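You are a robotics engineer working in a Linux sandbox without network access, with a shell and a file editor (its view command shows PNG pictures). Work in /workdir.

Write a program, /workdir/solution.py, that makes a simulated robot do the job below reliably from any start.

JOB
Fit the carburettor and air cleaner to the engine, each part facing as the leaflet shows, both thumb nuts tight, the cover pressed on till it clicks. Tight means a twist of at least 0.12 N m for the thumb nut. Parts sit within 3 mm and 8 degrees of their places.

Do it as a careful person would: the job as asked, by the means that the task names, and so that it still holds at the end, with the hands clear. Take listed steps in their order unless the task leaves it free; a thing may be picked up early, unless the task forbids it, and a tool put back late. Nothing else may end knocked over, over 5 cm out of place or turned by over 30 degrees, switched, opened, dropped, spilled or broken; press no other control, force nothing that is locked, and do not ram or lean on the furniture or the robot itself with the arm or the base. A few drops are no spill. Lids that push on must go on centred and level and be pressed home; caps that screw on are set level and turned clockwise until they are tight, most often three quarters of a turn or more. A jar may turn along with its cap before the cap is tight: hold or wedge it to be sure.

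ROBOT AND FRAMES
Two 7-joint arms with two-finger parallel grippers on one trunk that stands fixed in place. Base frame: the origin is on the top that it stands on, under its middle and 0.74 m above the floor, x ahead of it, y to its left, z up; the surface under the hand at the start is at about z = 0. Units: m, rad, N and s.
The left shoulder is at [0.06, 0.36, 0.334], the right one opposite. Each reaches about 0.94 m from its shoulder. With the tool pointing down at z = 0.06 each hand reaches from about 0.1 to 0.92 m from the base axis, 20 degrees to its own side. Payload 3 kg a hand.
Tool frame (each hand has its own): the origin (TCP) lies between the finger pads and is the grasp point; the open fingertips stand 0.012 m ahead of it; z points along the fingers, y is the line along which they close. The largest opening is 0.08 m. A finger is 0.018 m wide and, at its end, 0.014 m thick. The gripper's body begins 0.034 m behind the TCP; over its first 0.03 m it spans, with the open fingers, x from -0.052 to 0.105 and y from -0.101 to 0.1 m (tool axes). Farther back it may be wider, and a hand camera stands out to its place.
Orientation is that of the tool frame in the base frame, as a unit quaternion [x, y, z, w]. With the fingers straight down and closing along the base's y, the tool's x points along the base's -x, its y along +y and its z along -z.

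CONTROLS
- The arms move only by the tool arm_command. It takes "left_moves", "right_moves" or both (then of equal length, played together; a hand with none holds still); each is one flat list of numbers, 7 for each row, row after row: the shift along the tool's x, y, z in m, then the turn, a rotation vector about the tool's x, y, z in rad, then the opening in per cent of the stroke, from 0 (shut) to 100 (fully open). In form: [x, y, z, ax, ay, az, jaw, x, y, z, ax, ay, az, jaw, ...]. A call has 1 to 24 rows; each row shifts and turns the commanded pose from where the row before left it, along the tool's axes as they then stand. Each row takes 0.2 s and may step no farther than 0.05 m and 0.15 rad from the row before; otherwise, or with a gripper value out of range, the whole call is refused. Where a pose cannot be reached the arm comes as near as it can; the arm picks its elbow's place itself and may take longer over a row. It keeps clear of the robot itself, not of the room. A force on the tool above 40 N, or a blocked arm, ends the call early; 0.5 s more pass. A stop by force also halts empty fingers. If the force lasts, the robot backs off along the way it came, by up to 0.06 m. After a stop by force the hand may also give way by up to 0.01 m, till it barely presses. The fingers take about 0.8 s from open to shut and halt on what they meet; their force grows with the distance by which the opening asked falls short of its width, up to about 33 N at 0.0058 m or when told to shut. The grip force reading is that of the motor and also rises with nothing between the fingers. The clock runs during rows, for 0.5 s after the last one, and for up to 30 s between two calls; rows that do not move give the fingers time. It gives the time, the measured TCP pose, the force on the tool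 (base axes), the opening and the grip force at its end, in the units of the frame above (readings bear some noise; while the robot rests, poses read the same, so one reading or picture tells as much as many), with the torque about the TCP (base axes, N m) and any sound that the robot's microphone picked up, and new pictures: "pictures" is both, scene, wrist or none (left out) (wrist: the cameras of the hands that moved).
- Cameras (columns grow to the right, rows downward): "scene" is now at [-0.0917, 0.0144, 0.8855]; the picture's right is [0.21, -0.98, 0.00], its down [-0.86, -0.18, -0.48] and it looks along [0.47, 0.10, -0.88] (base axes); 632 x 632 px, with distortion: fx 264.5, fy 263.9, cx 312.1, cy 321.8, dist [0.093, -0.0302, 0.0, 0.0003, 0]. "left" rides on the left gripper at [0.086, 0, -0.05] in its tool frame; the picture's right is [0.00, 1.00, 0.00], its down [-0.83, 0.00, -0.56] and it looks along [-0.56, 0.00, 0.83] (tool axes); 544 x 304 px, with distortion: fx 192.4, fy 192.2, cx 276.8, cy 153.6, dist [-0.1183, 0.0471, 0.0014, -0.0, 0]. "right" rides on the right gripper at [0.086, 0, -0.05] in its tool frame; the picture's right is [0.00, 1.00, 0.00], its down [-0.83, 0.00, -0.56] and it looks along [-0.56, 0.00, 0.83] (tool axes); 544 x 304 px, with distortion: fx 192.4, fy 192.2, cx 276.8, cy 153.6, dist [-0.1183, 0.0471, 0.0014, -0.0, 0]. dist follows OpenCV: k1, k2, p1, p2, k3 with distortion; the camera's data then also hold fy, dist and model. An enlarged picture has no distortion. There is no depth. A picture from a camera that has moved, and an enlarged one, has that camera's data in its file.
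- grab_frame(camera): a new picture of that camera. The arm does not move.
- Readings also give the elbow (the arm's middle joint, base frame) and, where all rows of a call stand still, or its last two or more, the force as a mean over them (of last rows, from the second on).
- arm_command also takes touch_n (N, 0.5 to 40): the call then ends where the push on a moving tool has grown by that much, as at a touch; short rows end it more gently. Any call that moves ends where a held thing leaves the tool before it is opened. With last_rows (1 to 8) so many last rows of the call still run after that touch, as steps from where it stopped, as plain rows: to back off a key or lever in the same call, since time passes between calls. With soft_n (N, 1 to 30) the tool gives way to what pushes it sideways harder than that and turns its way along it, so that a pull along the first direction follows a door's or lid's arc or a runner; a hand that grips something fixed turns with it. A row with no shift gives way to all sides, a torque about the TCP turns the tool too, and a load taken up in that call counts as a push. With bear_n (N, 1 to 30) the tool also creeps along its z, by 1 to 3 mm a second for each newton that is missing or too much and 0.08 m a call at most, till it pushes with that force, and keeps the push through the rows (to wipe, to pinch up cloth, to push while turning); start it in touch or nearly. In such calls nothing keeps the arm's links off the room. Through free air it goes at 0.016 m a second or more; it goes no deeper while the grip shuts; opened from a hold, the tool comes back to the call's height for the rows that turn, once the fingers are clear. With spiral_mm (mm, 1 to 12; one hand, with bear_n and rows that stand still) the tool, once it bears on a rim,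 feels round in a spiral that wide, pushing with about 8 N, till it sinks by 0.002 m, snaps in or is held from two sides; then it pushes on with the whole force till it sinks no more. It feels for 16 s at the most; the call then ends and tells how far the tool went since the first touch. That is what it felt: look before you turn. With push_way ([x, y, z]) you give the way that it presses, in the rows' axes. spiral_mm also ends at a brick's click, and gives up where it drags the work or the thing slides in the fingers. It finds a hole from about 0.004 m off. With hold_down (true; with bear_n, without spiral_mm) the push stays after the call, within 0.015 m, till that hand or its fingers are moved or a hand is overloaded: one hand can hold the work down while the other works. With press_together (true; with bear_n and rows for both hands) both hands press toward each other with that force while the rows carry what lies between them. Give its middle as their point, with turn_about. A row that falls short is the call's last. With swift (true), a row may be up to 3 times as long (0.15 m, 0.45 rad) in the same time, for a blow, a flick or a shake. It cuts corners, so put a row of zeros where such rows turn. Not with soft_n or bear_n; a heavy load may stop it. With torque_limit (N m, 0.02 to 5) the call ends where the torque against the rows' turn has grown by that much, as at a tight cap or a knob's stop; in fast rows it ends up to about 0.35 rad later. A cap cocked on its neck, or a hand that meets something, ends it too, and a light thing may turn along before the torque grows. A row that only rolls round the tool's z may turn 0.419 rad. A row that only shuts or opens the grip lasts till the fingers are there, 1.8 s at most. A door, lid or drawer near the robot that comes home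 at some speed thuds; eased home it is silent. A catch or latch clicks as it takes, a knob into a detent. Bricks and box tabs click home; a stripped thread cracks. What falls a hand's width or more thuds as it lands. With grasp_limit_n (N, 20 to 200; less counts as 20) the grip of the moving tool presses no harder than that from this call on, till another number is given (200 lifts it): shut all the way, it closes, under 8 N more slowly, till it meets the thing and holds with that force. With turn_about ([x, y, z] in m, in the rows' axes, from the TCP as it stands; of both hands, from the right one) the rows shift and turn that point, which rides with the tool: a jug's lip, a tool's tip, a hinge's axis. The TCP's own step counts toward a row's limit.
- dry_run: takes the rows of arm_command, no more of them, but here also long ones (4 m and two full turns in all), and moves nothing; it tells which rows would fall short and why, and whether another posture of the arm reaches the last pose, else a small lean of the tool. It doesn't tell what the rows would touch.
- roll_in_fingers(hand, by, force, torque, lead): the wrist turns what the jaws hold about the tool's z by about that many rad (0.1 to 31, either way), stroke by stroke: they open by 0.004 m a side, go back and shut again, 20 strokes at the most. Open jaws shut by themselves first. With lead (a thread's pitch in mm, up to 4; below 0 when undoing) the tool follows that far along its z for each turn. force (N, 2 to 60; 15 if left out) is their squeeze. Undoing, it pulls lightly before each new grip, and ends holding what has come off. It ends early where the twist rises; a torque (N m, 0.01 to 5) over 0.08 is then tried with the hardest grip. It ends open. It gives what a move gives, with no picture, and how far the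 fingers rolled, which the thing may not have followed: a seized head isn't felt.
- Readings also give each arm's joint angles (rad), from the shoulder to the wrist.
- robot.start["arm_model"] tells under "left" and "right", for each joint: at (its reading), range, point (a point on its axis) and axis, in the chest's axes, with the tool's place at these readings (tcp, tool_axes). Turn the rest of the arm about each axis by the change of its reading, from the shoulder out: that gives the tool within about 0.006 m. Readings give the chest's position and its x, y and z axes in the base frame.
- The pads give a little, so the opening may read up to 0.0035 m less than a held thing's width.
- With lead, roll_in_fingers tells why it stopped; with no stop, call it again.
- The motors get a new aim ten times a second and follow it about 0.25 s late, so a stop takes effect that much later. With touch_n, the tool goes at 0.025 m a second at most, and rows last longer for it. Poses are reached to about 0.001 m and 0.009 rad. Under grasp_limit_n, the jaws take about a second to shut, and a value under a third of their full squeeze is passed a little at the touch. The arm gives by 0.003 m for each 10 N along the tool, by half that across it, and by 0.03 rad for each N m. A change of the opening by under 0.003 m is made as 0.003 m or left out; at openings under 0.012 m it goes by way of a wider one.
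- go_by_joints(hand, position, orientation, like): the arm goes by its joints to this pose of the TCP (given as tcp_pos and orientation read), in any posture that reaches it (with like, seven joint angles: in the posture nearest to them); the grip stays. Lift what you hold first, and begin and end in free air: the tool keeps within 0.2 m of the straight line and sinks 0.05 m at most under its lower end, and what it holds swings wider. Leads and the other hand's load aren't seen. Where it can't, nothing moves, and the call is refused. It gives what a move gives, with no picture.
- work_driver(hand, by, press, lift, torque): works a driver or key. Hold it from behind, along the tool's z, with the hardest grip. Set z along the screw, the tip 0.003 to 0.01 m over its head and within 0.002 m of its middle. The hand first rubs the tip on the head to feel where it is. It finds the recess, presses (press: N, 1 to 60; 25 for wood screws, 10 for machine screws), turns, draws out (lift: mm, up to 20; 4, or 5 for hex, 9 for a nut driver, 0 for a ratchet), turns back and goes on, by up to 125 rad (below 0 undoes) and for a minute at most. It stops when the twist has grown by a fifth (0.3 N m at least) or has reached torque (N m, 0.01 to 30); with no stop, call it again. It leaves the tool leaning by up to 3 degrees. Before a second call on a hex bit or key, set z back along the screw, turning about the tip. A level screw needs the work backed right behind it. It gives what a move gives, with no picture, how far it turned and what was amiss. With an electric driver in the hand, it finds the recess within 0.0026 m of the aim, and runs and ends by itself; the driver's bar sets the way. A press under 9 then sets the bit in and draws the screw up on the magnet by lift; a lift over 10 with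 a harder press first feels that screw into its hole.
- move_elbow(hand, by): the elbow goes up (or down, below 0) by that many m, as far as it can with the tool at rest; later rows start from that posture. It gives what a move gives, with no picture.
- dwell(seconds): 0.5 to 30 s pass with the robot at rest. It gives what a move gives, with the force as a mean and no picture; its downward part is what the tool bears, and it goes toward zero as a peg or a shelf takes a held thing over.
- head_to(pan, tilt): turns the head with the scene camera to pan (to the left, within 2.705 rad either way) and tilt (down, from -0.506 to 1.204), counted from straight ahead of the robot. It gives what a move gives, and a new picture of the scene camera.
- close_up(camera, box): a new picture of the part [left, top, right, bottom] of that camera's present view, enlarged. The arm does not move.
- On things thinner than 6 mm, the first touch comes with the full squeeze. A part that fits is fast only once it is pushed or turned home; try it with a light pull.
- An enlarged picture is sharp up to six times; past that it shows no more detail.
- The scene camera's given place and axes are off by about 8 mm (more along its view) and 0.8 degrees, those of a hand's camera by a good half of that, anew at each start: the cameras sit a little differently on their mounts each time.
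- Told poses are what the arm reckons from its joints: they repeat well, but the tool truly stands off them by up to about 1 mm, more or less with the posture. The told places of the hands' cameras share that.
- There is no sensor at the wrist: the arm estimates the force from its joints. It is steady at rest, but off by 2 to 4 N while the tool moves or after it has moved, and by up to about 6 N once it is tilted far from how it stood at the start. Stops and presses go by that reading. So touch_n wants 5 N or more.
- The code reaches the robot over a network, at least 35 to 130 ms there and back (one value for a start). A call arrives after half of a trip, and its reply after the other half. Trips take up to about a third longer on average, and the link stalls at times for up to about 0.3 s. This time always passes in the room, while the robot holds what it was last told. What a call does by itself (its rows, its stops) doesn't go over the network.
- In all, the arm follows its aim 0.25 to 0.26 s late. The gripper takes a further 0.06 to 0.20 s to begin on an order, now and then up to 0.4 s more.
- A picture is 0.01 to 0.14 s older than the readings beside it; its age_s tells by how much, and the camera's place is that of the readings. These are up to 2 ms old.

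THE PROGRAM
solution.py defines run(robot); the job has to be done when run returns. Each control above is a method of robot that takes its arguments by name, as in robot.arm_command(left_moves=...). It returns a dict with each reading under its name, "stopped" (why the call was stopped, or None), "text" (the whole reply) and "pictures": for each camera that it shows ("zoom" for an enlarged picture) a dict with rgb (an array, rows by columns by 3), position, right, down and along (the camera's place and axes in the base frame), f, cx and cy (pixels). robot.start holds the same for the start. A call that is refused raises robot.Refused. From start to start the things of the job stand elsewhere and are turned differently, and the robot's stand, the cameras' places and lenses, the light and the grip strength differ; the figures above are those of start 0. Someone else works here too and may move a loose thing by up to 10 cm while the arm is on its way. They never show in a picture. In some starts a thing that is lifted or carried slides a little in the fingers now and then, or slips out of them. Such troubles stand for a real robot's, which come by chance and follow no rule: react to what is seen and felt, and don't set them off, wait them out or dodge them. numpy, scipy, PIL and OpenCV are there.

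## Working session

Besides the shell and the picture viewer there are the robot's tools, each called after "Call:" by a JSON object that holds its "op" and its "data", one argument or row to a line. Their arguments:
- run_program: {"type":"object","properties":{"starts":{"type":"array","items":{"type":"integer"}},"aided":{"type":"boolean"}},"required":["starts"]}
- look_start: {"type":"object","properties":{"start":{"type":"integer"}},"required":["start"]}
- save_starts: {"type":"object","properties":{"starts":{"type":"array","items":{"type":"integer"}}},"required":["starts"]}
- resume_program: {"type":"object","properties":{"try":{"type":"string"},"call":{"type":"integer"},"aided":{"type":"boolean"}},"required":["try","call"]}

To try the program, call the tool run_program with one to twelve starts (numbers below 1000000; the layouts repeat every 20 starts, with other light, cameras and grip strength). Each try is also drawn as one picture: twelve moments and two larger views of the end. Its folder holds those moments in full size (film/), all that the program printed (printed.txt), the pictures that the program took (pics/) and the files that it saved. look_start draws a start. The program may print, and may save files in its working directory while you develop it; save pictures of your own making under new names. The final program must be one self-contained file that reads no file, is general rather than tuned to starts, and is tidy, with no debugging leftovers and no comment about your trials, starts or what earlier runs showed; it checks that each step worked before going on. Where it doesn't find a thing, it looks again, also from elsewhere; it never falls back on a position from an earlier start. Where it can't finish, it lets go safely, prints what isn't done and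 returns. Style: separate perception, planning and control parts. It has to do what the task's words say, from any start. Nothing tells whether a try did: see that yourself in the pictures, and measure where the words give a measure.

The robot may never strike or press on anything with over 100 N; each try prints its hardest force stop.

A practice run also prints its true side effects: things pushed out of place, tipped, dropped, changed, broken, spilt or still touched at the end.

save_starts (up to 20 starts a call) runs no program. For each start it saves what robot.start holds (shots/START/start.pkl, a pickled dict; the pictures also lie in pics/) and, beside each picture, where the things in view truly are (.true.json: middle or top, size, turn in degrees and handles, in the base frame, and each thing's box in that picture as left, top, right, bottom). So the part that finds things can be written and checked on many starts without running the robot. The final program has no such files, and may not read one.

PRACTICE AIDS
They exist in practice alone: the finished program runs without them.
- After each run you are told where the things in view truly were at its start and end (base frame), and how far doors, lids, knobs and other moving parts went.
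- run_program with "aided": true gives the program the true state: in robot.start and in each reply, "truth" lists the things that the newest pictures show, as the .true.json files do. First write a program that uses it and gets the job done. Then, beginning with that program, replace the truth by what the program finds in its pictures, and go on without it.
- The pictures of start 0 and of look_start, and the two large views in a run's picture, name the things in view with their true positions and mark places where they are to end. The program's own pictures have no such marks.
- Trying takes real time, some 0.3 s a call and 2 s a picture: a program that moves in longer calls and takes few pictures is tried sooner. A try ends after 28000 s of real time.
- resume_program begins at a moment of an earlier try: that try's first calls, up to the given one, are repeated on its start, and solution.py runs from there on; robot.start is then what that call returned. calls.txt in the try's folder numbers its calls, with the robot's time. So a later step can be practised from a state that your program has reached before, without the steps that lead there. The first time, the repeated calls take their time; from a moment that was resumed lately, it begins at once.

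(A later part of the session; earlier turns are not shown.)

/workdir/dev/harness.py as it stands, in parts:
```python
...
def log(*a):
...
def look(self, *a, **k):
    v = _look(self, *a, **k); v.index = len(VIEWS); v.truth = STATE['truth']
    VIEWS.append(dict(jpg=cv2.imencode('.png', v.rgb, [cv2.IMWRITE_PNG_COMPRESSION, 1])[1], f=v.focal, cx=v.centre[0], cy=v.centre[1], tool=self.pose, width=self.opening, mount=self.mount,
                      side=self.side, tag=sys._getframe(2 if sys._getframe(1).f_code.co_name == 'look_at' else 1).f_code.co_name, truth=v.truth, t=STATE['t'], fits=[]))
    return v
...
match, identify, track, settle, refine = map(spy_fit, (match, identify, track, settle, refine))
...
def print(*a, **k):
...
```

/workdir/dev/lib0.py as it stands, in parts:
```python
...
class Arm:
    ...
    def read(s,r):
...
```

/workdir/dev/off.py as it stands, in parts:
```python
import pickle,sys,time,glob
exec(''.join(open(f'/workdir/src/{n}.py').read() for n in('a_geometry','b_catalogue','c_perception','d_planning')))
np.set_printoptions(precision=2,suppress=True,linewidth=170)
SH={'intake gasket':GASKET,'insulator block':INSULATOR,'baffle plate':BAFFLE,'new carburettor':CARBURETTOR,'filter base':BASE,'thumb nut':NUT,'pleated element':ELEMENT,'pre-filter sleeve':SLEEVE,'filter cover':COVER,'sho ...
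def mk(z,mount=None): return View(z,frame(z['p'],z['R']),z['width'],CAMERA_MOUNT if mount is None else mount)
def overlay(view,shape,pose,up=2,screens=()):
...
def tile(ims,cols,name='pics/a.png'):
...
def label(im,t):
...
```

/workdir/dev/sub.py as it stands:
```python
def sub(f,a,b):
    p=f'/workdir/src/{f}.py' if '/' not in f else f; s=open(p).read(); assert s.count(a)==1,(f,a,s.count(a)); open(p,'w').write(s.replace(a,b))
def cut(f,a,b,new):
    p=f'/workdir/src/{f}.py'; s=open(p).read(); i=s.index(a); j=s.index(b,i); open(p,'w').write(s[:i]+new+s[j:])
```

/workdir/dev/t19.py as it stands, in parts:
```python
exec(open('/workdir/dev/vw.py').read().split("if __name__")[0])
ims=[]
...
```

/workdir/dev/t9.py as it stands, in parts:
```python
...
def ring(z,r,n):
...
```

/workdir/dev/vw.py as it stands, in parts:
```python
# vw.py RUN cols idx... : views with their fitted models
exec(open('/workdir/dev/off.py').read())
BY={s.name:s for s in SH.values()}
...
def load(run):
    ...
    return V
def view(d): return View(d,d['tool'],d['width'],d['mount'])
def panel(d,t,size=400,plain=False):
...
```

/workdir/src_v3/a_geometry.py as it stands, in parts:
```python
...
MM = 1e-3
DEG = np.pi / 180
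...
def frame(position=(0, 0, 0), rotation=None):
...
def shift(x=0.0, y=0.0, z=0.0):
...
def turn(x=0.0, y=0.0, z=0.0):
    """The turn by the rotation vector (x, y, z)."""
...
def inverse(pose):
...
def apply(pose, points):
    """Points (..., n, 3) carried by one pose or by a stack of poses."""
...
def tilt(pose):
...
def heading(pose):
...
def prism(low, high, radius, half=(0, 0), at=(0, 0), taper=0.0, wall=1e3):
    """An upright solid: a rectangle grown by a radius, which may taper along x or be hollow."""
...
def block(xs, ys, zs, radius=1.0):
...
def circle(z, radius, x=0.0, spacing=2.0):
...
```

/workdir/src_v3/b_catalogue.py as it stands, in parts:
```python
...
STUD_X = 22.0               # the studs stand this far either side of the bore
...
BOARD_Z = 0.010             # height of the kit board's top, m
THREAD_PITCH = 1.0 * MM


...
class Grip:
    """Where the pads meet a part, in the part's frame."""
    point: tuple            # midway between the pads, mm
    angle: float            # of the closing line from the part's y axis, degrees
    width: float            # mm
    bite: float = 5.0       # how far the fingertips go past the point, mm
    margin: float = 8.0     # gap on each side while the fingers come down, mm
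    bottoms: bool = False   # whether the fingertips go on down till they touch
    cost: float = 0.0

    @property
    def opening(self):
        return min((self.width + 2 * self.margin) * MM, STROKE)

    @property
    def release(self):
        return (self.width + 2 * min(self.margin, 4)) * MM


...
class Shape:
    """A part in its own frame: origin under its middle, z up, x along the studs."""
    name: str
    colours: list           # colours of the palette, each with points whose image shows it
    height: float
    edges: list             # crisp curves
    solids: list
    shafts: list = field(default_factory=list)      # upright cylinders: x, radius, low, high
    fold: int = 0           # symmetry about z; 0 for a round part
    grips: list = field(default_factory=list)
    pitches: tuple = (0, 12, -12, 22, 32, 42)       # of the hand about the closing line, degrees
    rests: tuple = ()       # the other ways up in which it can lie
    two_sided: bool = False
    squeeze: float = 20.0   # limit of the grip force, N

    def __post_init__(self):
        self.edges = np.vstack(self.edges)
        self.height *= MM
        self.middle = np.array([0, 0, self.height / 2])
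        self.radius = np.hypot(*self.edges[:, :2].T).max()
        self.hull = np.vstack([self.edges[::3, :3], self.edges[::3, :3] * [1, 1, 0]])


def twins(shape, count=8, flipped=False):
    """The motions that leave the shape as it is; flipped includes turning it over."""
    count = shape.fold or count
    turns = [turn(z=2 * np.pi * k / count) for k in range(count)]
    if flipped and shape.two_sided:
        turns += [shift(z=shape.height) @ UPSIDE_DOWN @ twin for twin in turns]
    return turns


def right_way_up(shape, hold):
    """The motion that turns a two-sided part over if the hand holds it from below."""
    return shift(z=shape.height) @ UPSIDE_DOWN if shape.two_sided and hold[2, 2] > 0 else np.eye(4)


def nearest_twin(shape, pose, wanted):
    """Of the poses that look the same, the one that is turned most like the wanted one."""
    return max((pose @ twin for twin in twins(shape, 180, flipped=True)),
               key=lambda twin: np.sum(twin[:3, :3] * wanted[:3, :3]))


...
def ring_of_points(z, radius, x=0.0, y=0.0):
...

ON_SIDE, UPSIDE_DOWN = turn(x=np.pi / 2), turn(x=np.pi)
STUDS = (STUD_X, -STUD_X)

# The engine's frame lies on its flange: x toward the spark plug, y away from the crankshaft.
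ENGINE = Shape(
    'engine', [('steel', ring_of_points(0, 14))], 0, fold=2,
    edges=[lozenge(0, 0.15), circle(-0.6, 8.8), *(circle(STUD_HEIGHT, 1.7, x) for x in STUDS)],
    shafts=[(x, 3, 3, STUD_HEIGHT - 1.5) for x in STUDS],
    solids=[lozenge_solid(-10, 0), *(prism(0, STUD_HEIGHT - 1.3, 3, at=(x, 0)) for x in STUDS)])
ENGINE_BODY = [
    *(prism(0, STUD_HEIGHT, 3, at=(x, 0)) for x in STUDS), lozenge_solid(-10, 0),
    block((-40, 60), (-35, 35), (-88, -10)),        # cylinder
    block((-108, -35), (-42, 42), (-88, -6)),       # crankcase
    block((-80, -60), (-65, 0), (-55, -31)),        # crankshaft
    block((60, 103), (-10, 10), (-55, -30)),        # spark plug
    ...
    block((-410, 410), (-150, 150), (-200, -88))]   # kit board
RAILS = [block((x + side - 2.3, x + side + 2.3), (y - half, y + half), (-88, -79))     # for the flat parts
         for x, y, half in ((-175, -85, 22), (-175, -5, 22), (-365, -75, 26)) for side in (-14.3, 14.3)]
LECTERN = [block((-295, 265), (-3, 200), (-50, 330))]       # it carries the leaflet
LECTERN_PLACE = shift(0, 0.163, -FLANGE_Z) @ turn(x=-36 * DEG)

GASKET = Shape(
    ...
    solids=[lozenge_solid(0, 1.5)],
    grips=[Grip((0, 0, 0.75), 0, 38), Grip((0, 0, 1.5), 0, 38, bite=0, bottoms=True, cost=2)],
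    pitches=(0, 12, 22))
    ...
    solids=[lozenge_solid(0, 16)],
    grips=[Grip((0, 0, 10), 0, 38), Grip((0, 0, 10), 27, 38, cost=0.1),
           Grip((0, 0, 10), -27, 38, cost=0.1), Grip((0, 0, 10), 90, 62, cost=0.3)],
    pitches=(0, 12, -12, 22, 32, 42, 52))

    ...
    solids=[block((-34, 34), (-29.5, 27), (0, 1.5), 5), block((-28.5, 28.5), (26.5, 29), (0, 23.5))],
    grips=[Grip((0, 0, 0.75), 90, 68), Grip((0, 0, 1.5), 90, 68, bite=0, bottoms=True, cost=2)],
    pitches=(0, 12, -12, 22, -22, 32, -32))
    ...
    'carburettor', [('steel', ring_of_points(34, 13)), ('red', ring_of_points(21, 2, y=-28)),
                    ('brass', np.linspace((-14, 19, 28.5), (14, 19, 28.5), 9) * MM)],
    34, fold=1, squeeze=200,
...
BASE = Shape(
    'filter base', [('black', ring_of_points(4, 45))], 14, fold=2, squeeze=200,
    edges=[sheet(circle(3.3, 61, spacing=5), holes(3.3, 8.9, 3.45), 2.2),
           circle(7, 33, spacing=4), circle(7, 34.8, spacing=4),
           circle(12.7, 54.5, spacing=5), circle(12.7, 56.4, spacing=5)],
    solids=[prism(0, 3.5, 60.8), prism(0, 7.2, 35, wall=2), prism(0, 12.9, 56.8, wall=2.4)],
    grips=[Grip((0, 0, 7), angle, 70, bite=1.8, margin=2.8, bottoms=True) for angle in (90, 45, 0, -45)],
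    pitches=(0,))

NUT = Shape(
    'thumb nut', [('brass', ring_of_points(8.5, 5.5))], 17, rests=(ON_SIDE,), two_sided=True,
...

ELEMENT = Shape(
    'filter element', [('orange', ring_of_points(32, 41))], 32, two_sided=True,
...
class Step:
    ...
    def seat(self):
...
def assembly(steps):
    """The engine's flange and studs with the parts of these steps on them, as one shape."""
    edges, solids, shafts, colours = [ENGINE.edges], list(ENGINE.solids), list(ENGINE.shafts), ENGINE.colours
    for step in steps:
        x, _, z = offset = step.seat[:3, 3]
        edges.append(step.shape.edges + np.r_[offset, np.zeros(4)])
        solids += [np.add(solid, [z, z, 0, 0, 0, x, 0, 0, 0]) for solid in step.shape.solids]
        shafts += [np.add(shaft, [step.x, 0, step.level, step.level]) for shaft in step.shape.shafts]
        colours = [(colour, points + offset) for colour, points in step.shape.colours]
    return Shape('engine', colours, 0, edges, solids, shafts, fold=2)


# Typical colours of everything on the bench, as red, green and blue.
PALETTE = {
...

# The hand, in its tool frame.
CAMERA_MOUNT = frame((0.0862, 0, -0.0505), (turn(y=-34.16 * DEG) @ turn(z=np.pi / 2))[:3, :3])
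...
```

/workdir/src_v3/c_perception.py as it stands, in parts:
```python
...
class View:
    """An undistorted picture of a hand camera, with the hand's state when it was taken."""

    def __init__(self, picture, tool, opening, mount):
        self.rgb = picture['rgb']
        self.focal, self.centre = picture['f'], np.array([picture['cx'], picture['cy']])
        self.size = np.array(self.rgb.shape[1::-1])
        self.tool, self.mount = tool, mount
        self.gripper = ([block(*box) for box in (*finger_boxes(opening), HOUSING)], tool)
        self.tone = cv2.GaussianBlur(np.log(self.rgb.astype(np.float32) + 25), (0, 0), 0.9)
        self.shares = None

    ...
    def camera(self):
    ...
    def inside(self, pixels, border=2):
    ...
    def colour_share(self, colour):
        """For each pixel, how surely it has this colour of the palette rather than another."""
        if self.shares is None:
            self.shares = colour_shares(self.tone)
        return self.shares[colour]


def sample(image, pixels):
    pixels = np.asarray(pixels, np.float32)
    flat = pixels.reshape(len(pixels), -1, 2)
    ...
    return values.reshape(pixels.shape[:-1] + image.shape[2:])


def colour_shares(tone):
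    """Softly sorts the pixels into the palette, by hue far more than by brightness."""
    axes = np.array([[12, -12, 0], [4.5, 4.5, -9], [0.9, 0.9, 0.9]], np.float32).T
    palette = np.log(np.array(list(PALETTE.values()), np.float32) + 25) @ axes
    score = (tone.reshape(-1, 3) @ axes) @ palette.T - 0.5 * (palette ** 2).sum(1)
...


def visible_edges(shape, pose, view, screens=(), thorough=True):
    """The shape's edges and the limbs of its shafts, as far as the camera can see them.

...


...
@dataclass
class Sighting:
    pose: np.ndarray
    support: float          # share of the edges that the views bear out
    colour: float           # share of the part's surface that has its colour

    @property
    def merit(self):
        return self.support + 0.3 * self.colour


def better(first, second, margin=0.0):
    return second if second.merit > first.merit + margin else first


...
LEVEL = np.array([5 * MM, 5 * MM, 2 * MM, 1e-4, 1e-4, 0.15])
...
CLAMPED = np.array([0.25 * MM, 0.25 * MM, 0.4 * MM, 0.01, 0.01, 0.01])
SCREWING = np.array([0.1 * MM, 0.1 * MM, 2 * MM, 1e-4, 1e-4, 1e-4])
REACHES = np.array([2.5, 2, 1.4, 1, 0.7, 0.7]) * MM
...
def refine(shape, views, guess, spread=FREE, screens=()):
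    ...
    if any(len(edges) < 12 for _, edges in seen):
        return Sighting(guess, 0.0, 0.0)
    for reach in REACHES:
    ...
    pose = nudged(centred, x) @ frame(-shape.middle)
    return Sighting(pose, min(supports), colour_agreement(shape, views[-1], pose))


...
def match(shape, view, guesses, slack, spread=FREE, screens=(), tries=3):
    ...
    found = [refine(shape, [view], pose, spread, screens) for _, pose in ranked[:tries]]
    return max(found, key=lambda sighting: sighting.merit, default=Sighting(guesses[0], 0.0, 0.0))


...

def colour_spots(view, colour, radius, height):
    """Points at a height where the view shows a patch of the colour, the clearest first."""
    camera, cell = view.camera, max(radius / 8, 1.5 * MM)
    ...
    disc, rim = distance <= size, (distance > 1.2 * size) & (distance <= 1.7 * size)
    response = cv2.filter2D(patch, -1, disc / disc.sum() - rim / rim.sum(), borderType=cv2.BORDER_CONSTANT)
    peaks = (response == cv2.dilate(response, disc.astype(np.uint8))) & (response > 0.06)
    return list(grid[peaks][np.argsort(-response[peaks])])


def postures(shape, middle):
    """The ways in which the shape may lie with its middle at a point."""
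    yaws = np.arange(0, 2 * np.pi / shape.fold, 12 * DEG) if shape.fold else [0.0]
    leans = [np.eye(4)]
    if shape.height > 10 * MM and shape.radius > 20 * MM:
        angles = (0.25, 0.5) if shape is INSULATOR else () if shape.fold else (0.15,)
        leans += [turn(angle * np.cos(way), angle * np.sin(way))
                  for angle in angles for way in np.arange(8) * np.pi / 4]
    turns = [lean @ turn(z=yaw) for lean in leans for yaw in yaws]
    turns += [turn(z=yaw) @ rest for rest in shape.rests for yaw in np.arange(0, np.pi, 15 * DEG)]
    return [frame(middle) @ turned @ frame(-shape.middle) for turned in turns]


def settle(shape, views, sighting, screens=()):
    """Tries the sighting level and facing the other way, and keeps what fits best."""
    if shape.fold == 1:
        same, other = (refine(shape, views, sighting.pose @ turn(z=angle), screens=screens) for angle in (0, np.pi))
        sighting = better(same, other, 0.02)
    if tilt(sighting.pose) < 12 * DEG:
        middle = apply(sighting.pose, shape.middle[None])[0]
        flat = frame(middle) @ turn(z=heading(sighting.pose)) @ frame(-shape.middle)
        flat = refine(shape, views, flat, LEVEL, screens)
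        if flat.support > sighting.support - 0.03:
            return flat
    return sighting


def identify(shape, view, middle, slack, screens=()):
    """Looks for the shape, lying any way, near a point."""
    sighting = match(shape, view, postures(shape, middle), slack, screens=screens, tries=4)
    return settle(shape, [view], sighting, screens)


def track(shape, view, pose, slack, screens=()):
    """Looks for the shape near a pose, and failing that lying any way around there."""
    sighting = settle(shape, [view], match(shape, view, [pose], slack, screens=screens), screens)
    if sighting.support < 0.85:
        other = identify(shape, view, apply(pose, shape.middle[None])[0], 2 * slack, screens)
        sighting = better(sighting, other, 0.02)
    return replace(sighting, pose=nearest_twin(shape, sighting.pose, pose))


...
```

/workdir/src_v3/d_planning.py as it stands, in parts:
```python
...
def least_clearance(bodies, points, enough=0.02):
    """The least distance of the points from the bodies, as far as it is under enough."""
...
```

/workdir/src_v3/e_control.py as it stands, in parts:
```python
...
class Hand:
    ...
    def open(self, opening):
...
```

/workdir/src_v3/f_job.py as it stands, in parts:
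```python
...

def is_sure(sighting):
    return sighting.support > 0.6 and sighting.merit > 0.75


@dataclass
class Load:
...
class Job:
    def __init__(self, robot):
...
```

View /workdir/pics/a.png

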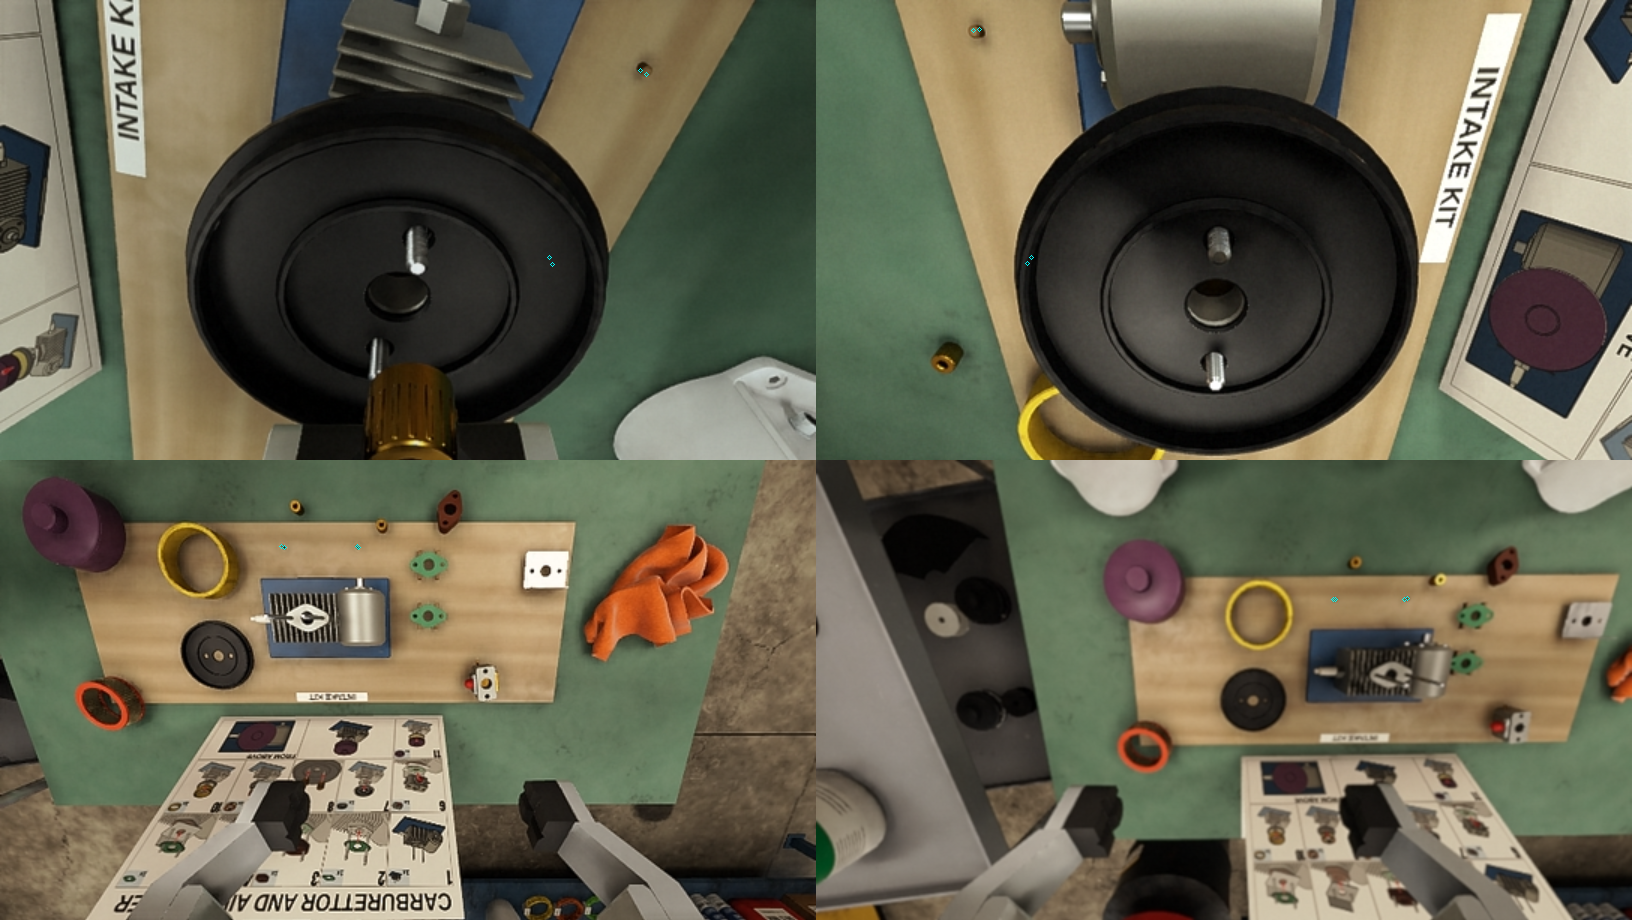

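```bash
cd /workdir && cat > /tmp/p1.py <<'E'
exec(open('/workdir/dev/sub.py').read())
B,C,D,E,F='b_catalogue','c_perception','d_planning','e_control','f_job'
# ---- catalogue
sub(B,"""    margin: float = 8.0     # gap on each side while the fingers come down, mm
""","""    margin: float = 8.0     # gap on each side while the fingers come down, mm
    rise: float = 3.0       # how much higher it may be taken where things are in the way, mm
""")
sub(B,"""    two_sided: bool = False
    squeeze""","""    two_sided: bool = False
    proof: float = 0.6      # the share of its edges that a sighting has to bear out
    squeeze""")
cut(B,'def right_way_up','def nearest_twin','')
sub(B,"""RAILS = [block((x + side - 2.3, x + side + 2.3), (y - half, y + half), (-88, -79))     # for the flat parts
         for x, y, half in ((-175, -85, 22), (-175, -5, 22), (-365, -75, 26)) for side in (-14.3, 14.3)]
""","""RAILS = [block((x + side - 2.3, x + side + 2.3), (y - half, y + half), (-88, -79))     # for the flat parts
         for x, y, half in ((-175, -85, 22), (-175, -5, 22), (-365, -75, 26)) for side in (-14.3, 14.3)]
PEGS = [prism(-88, -80, 2.5, at=(x, -113)) for x in (-60, 60)]                          # for the nuts
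BOARD_TOP = np.array([(x, y, -88) for x in range(-390, 391, 20) for y in range(-130, 131, 20)]) * MM
""")
sub(B,"Grip((0, 0, 1.5), 0, 38, bite=0, bottoms=True, cost=2)","Grip((0, 0, 1.5), 0, 38, bite=0, rise=0, bottoms=True, cost=2)")
sub(B,"Grip((0, 0, 1.5), 90, 68, bite=0, bottoms=True, cost=2)","Grip((0, 0, 1.5), 90, 68, bite=0, rise=0, bottoms=True, cost=2)")
sub(B,"""    grips=[Grip((0, 0, 10), 0, 38), Grip((0, 0, 10), 27, 38, cost=0.1),
           Grip((0, 0, 10), -27, 38, cost=0.1), Grip((0, 0, 10), 90, 62, cost=0.3)],
""","""    grips=[Grip((0, 0, 10), angle, width, rise=7.5, cost=cost) for angle, width, cost in (
        (0, 38, 0), (27, 38, 0.1), (-27, 38, 0.1), (90, 62, 0.3), (77, 61, 1), (-77, 61, 1))],
""")
sub(B,"grips=[Grip((0, 0, 7), angle, 70, bite=1.8, margin=2.8, bottoms=True) for angle in (90, 45, 0, -45)],",
      "grips=[Grip((0, 0, 7), angle, 70, bite=1.8, margin=2.8, rise=0, bottoms=True) for angle in (90, 45, 0, -45)],")
cut(B,'NUT = Shape(','ELEMENT = Shape(','''# The nut is knurled from its top down, and plain at its foot.
NUT = Shape(
    'thumb nut', [('yellow', np.vstack([ring_of_points(z, 6) for z in (8.5, 17)]))], 17,
    rests=(ON_SIDE,), proof=0.8, squeeze=200,
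    edges=[circle(16.7, 7.9, spacing=1.3), circle(17, 4.1), circle(0.3, 7.9, spacing=1.3), circle(0, 4.1)],
    shafts=[(0, 8, 1, 16)], solids=[prism(0, 17, 7.9)],
    grips=[Grip((0, 0, 12), 0, 16, margin=6), Grip((0, 0, 5), 0, 16, margin=6, cost=1)],
    pitches=(0, 12, -12, 22, 32))
NUT_BANDS = ((1.5, 2.5, 3.5), (12.5, 13.5, 14.5))       # heights in the plain band and in the knurling

''')
sub(B,"('brass', np.linspace((-14, 19, 28.5)","('yellow', np.linspace((-14, 19, 28.5)")
sub(B,"""        x, _, z = offset = step.seat[:3, 3]
""","""        x, _, z = offset = step.seat[:3, 3]
        if step.shape is BASE:      # it hides all that is under it
            edges = [part[part[:, 2] > z] for part in edges]
""")
cut(B,'# Typical colours of everything','# The hand, in its tool frame.','''# The shades of everything on the bench, as red, green and blue.
PALETTE = {
    'wood': [(157, 133, 95)], 'mat': [(79, 98, 78)], 'blue': [(51, 62, 80)], 'mint': [(80, 130, 86)],
    'brown': [(85, 45, 30)], 'steel': [(170, 165, 152)], 'black': [(42, 38, 35)], 'purple': [(100, 61, 79)],
    'yellow': [(203, 174, 42), (170, 128, 38), (100, 68, 16)], 'orange': [(195, 75, 40)], 'red': [(195, 50, 41)],
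}

''')
# ---- perception
sub(C,"def __init__(self, picture, tool, opening, mount):","def __init__(self, picture, tool, opening, mount, cast):")
sub(C,"""        self.tool, self.mount = tool, mount
""","""        self.tool, self.mount, self.cast = tool, mount, cast
""")
sub(C,"""            self.shares = colour_shares(self.tone)
        return self.shares[colour]
""","""            self.shares = colour_shares(self.tone - self.cast)
        return self.shares[colour]

    def balance(self, bench):
        \"\"\"Takes the camera's colour cast from the wood of the board.\"\"\"
        pixels = self.pixels(apply(bench, BOARD_TOP))
        cast = np.median(sample(self.tone, pixels[self.inside(pixels)]), 0) - tone_of(PALETTE['wood'][0])
        self.cast, self.shares = cast - cast.mean(), None
""")
sub(C,"cv2.GaussianBlur(np.log(self.rgb.astype(np.float32) + 25), (0, 0), 0.9)","cv2.GaussianBlur(tone_of(self.rgb), (0, 0), 0.9)")
sub(C,"def sample(image, pixels):","""def tone_of(rgb):
    return np.log(np.asarray(rgb, np.float32) + 25)


def sample(image, pixels):""")
cut(C,"    palette = np.log(np.array(list(PALETTE.values())","def visible_edges","""    names, shades = zip(*((name, shade) for name in PALETTE for shade in PALETTE[name]))
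    shades = tone_of(shades) @ axes
    score = (tone.reshape(-1, 3) @ axes) @ shades.T - 0.5 * (shades ** 2).sum(1)
    score = np.exp(np.maximum(score - score.max(1, keepdims=True), -30))
    score /= score.sum(1, keepdims=True)
    return {name: score[:, np.array(names) == name].sum(1).reshape(tone.shape[:2]) for name in PALETTE}


""")
sub(C,"""class Sighting:
    pose: np.ndarray
""","""class Sighting:
    shape: Shape
    pose: np.ndarray
""")
sub(C,"""    support: float          # share of the edges that the views bear out
    colour: float           # share of the part's surface that has its colour
""","""    support: float = 0.0    # share of the edges that the views bear out
    colour: float = 0.0     # share of the part's surface that has its colour
""")
sub(C,"""        return self.support + 0.3 * self.colour
""","""        return self.support + 0.3 * self.colour

    @property
    def sure(self):
        return self.support > self.shape.proof and self.merit > 0.75
""")
sub(C,"return Sighting(guess, 0.0, 0.0)","return Sighting(shape, guess)")
sub(C,"return Sighting(pose, min(supports),","return Sighting(shape, pose, min(supports),")
sub(C,"default=Sighting(guesses[0], 0.0, 0.0))","default=Sighting(shape, guesses[0]))")
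sub(C,"SCREWING = ","HEIGHT_KNOWN = np.array([3 * MM, 3 * MM, 0.3 * MM, 1e-4, 1e-4, 1e-4])\nSCREWING = ")
sub(C,'''def colour_spots(view, colour, radius, height):
    """Points at a height where the view shows a patch of the colour, the clearest first."""''',
'''def colour_spots(view, colour, radius, height, wall=np.inf):
    """Points at a height where the view shows a disc or ring of the colour, the clearest first."""''')
sub(C,"""    response = cv2.filter2D(patch, -1, disc / disc.sum() - rim / rim.sum(), borderType=cv2.BORDER_CONSTANT)
""","""    ring = disc & (distance >= size - wall / cell)
    response = cv2.filter2D(patch, -1, ring / ring.sum() - rim / rim.sum(), borderType=cv2.BORDER_CONSTANT)
""")
cut(C,'def postures','def track','''def postures(shape, middle):
    """The ways in which the shape may lie with its middle at a point."""
    yaws = np.arange(0, 2 * np.pi / shape.fold, 12 * DEG) if shape.fold else [0.0]
    turns = [turn(z=yaw) for yaw in yaws]
    turns += [turn(z=yaw) @ rest for rest in shape.rests for yaw in np.arange(0, np.pi, 15 * DEG)]
    return [frame(middle) @ turned @ frame(-shape.middle) for turned in turns]


def leanings(shape, pose):
    """The shape, about as it is seen, leaning every way."""
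    centred = frame(apply(pose, shape.middle[None])[0])
    return [centred @ turn(angle * np.cos(way), angle * np.sin(way)) @ turn(z=heading(pose)) @ frame(-shape.middle)
            for angle in (0.15, 0.3, 0.5) for way in np.arange(8) * np.pi / 4]


def knurling_lead(view, pose):
    """How much more ribbed the nut looks near its top than near its foot, as a logarithm."""
    eye = (inverse(pose) @ view.camera)[:3, 3]
    angles = np.arctan2(eye[1], eye[0]) + np.arange(-50, 51, 2) * DEG
    points = np.array([[(8 * np.cos(angle), 8 * np.sin(angle), z) for angle in angles] for z in np.ravel(NUT_BANDS)])
    bands = sample(view.tone, view.pixels(apply(pose, points * MM))).reshape(2, -1, len(angles), 3).mean((1, 3))
    foot, top = np.abs(bands[:, 4:] + bands[:, :-4] - 2 * bands[:, 2:-2]).mean(1) + 1e-3
    return np.log(top / foot)


def settle(shape, views, sighting, screens=()):
    """Tries the sighting level, facing the other way and turned over, and keeps what fits best."""
    if shape.fold == 1:
        same, other = (refine(shape, views, sighting.pose @ turn(z=angle), screens=screens) for angle in (0, np.pi))
        sighting = better(same, other, 0.02)
    if shape is NUT and knurling_lead(views[-1], sighting.pose) < -0.2:
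        sighting = replace(sighting, pose=sighting.pose @ shape.turned_over)
    if abs(sighting.pose[2, 2]) > np.cos(12 * DEG):
        middle = apply(sighting.pose, shape.middle[None])[0]
        way_up = UPSIDE_DOWN if sighting.pose[2, 2] < 0 else np.eye(4)
        flat = frame(middle) @ turn(z=heading(sighting.pose)) @ way_up @ frame(-shape.middle)
        flat = refine(shape, views, flat, LEVEL, screens)
        if flat.support > sighting.support - 0.03:
            return flat
    return sighting


def identify(shape, view, middle, slack, screens=()):
    """Looks for the shape, lying any way, near a point."""
    sighting = match(shape, view, postures(shape, middle), slack, screens=screens, tries=4)
    if shape.radius > 20 * MM and sighting.support < 0.95:
        sighting = better(sighting, match(shape, view, leanings(shape, sighting.pose), slack / 2, screens=screens))
    if shape.fold and sighting.support < 0.95:
        spun = [sighting.pose @ turn(z=yaw) for yaw in np.arange(0, 2 * np.pi / shape.fold, 4 * DEG)]
        sighting = better(sighting, match(shape, view, spun, 4 * MM, screens=screens))
    return settle(shape, [view], sighting, screens)


''')
sub(B,"""        self.hull = np.vstack(""","""        self.turned_over = shift(z=self.height) @ UPSIDE_DOWN
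        self.hull = np.vstack(""")
sub(B,"""[shift(z=shape.height) @ UPSIDE_DOWN @ twin for twin in turns]""","""[shape.turned_over @ twin for twin in turns]""")
sub(B,"""ON_SIDE, UPSIDE_DOWN = turn(x=np.pi / 2), turn(x=np.pi)
""","")
sub(B,"""THREAD_PITCH = 1.0 * MM
""","""STUDS = (STUD_X, -STUD_X)
ON_SIDE, UPSIDE_DOWN = turn(x=np.pi / 2), turn(x=np.pi)
""")
sub(B,"""STUDS = (STUD_X, -STUD_X)

# The engine's frame""","""# The engine's frame""")
s=open('/workdir/src/f_job.py').read()
s=s.replace('''def is_sure(sighting):
    return sighting.support > 0.6 and sighting.merit > 0.75


''','').replace('is_sure(sighting)','sighting.sure')
open('/workdir/src/f_job.py','w').write(s)
sub('/workdir/dev/off.py',"CAMERA_MOUNT if mount is None else mount)","CAMERA_MOUNT if mount is None else mount,np.zeros(3,np.float32))")
sub('/workdir/dev/vw.py',"return View(d,d['tool'],d['width'],d['mount'])","return View(d,d['tool'],d['width'],d['mount'],d.get('cast',np.zeros(3,np.float32)))")
sub('/workdir/dev/harness.py',"mount=self.mount,","mount=self.mount, cast=self.cast,")
E
python3 /tmp/p1.py && cat > dev/t20.py <<'E'
# offline: spots rank + identify on stored seek views
exec(open('/workdir/dev/vw.py').read().split("if __name__")[0])
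import os,collections
L=pickle.load(open('dev/layouts.pkl','rb'))
NAME={v.name:k for k,v in SH.items()}
R=collections.defaultdict(list); I=collections.defaultdict(list); FA=collections.defaultdict(list); T=collections.defaultdict(list)
for run in sorted(os.listdir('runs')):
    if run[:3] not in sys.argv[1:]: continue
    V=load(run); n=int(run.split('start')[1])%20
    y0=round(([t for t in L[n] if t['name']=='filter base'][0]['centre'][1]+.195)*20)/20
    bench=shift(.375,y0,.098)@turn(z=-np.pi/2); cast={}
    for k,d in enumerate([d for d in V if d['tag']=='overview'][1:3]):
        v=view(d); v.balance(bench); cast[d['side']]=v.cast
        for t in d['truth']:
            sh=SH.get(t['name'])
            if sh is None or sh is ENGINE or abs(t['centre'][1]-v.camera[1,3])>.3: continue
            spots=colour_spots(v,sh.colours[0][0],sh.radius+2*MM if sh.solids[0][7]<.1 else .9*sh.radius+2*MM,BOARD_Z+max(sh.height/2,8*MM),sh.solids[0][7]+8*MM)
            spots=[s for s in spots if abs(s[1]-v.camera[1,3])<.33 and least_clearance([(ENGINE_BODY,bench),(LECTERN,bench@LECTERN_PLACE)],s[None])>3*MM and (sh is not NUT or all(np.hypot(*(s[:2]-u['centre'][:2]))>.065 or np.hypot(*(s[:2]-u['centre'][:2]))<.035 for u in d['truth'] if u['name']=='pre-filter sleeve'))]
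            dist=[np.hypot(*(s[:2]-t['centre'][:2])) for s in spots]
            ok=[i for i,x in enumerate(dist) if x<.008+sh.radius/2]
            R[sh.name].append((ok[0],round(dist[ok[0]]*1000)) if ok else (-1,run[-2:]))
    for i,d in enumerate(V):
        if d['tag']!='seek' or d['side'] not in cast or d['t']>60: continue
        d['cast']=cast[d['side']]; v=view(d); name,pose,sup,col,_=d['fits'][-1]; sh=BY[name]
        ray=v.camera[:3,:3]@np.r_[(v.size/2-v.centre)/v.focal,1]; h=BOARD_Z+max(sh.height/2,8*MM); spot=v.camera[:3,3]+ray*(h-v.camera[2,3])/ray[2]
        t0=time.process_time(); s=identify(sh,v,spot,.008+sh.radius/2); T[name].append(time.process_time()-t0)
        c=apply(s.pose,sh.middle[None])[0]; ts=[t for t in d['truth'] if t['name']==NAME[name] and np.hypot(*(spot[:2]-t['centre'][:2]))<.012+sh.radius/2]
        if ts:
            t=ts[0]; dy=((heading(s.pose)/DEG-t['yaw'])+180/max(sh.fold,1))%(360/max(sh.fold,1))-180/max(sh.fold,1) if sh.fold else 0
            I[name].append((s.support,s.colour,tilt(s.pose)/DEG-t['tilt'],dy,run[-2:],i))
        else: FA[name].append((round(s.merit,2),round(s.support,2),run[-2:],i))
for k in R:
    print(k,'ranks',collections.Counter(r[0] for r in R[k]),'miss',[r[1] for r in R[k] if r[0]<0],'maxdist',max(r[1] for r in R[k] if r[0]>=0),'cpu %.2f'%np.mean(T[k]))
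    a=np.array([x[:4] for x in I[k]]); print('   n',len(a),'sup min',np.sort(a[:,0])[:4],'col',np.sort(a[:,1])[:3],'bad',[(x[4],x[5],round(x[0],2),round(x[2]),round(x[3])) for x in I[k] if abs(x[2])>5 or abs(x[3])>5],'false',[tuple(map(str,f)) for f in sorted(FA[k])[-3:]])
E
python3 dev/t20.py 017 018
```

```text
filter base ranks Counter({0: 24}) miss [] maxdist 7 cpu 0.48
   n 24 sup min [0.85 0.87 0.89 0.91] col [0.87 0.91 0.92] bad [] false []
filter element ranks Counter({0: 24}) miss [] maxdist 8 cpu 0.18
   n 24 sup min [0.95 0.95 0.95 0.96] col [0.98 0.99 0.99] bad [] false []
pre-filter sleeve ranks Counter({0: 24}) miss [] maxdist 7 cpu 0.14
   n 21 sup min [0.94 0.97 0.98 0.98] col [1. 1. 1.] bad [] false []
thumb nut ranks Counter({0: 35, 1: 15, -1: 11, 2: 2, 7: 2, 8: 1, 10: 1, 3: 1}) miss ['42', '50', '54', '58', '60', '62', '70', '70', '73', '73', '74'] maxdist 8 cpu 0.19
   n 22 sup min [0.86 0.88 0.88 0.88] col [0.28 0.53 0.7 ] bad [] false [('0.82', '0.67', '64', '19'), ('0.88', '0.63', '64', '18'), ('0.91', '0.61', '64', '38')]
filter cover ranks Counter({0: 24}) miss [] maxdist 7 cpu 0.23
   n 24 sup min [0.91 0.92 0.92 0.94] col [0.83 0.85 0.87] bad [] false []
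gasket ranks Counter({1: 24, 0: 24}) miss [] maxdist 4 cpu 0.21
   n 48 sup min [0.98 0.99 0.99 1.  ] col [0.86 0.87 0.87] bad [] false [('0.73', '0.73', '78', '21'), ('0.95', '0.94', '62', '19'), ('0.96', '0.96', '62', '20')]
insulator block ranks Counter({0: 24}) miss [] maxdist 5 cpu 0.30
   n 24 sup min [0.85 0.87 0.88 0.88] col [0.68 0.97 0.97] bad [] false [('0.53', '0.44', '73', '16'), ('0.54', '0.45', '50', '16'), ('0.55', '0.51', '78', '19')]
baffle plate ranks Counter({0: 24}) miss [] maxdist 12 cpu 0.45
   n 24 sup min [0.99 1.   1.   1.  ] col [0.96 0.97 0.97] bad [] false [('0.7', '0.56', '69', '12'), ('0.71', '0.48', '68', '12'), ('0.72', '0.58', '50', '12')]
carburettor ranks Counter({1: 19, 2: 5}) miss [] maxdist 15 cpu 0.41
   n 24 sup min [0.73 0.73 0.75 0.76] col [0.56 0.61 0.62] bad [] false [('0.75', '0.68', '71', '13'), ('0.75', '0.69', '78', '16'), ('1.0', '0.82', '48', '27')]
```

```bash
cd /workdir && cat > dev/t21.py <<'E'
exec(open('/workdir/dev/vw.py').read().split("if __name__")[0])
L=pickle.load(open('dev/layouts.pkl','rb'))
ims=[]
for run,i in (('018_start62',19),('017_start48',27),('018_start78',16),('018_start71',13)):
    V=load(run); d=V[i]; v=view(d); name=d['fits'][-1][0]; sh=BY[name]
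    ray=v.camera[:3,:3]@np.r_[(v.size/2-v.centre)/v.focal,1]; h=BOARD_Z+max(sh.height/2,8*MM); spot=v.camera[:3,3]+ray*(h-v.camera[2,3])/ray[2]
    s=identify(sh,v,spot,.008+sh.radius/2); d['fits']=[(name,s.pose,s.support,s.colour,())]; ims.append(panel(d,run[-2:],400)); print(s.pose[:3,3],tilt(s.pose)/DEG,spot)
small=[]
for run in ('017_start42','017_start50','017_start54','017_start58','018_start60','018_start62','018_start70','018_start73','018_start74'):
    V=load(run); n=int(run.split('start')[1])%20
    y0=round(([t for t in L[n] if t['name']=='filter base'][0]['centre'][1]+.195)*20)/20
    bench=shift(.375,y0,.098)@turn(z=-np.pi/2)
    for d in [d for d in V if d['tag']=='overview'][1:3]:
        v=view(d); v.balance(bench); spots=colour_spots(v,'yellow',.9*NUT.radius+2*MM,BOARD_Z+.0085)
        for t in d['truth']:
            if t['name']=='thumb nut' and abs(t['centre'][1]-v.camera[1,3])<.3 and not any(np.hypot(*(s[:2]-t['centre'][:2]))<.012 for s in spots):
                p=v.pixels(np.array(t['centre']))[0].astype(int); sl=np.s_[p[1]-11:p[1]+11,p[0]-10:p[0]+10]
                a=np.hstack([v.rgb[sl],np.dstack([v.colour_share('yellow')[sl]*255]*3).astype(np.uint8)])
                small.append(label(cv2.resize(a,(400,225),interpolation=cv2.INTER_NEAREST),run[-2:]+str(t['centre'])))
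tile(ims+small,4)
E
python3 dev/t21.py
```

```text
[ 0.54 -0.53  0.02] 57.06515973684269 [ 0.53 -0.51  0.02]
[0.47 0.38 0.01] 1.578904266095767e-05 [0.49 0.42 0.03]
[0.48 0.03 0.01] 35.28168914603638 [0.49 0.05 0.03]
[0.48 0.01 0.01] 36.75197402906518 [0.49 0.01 0.03]
```

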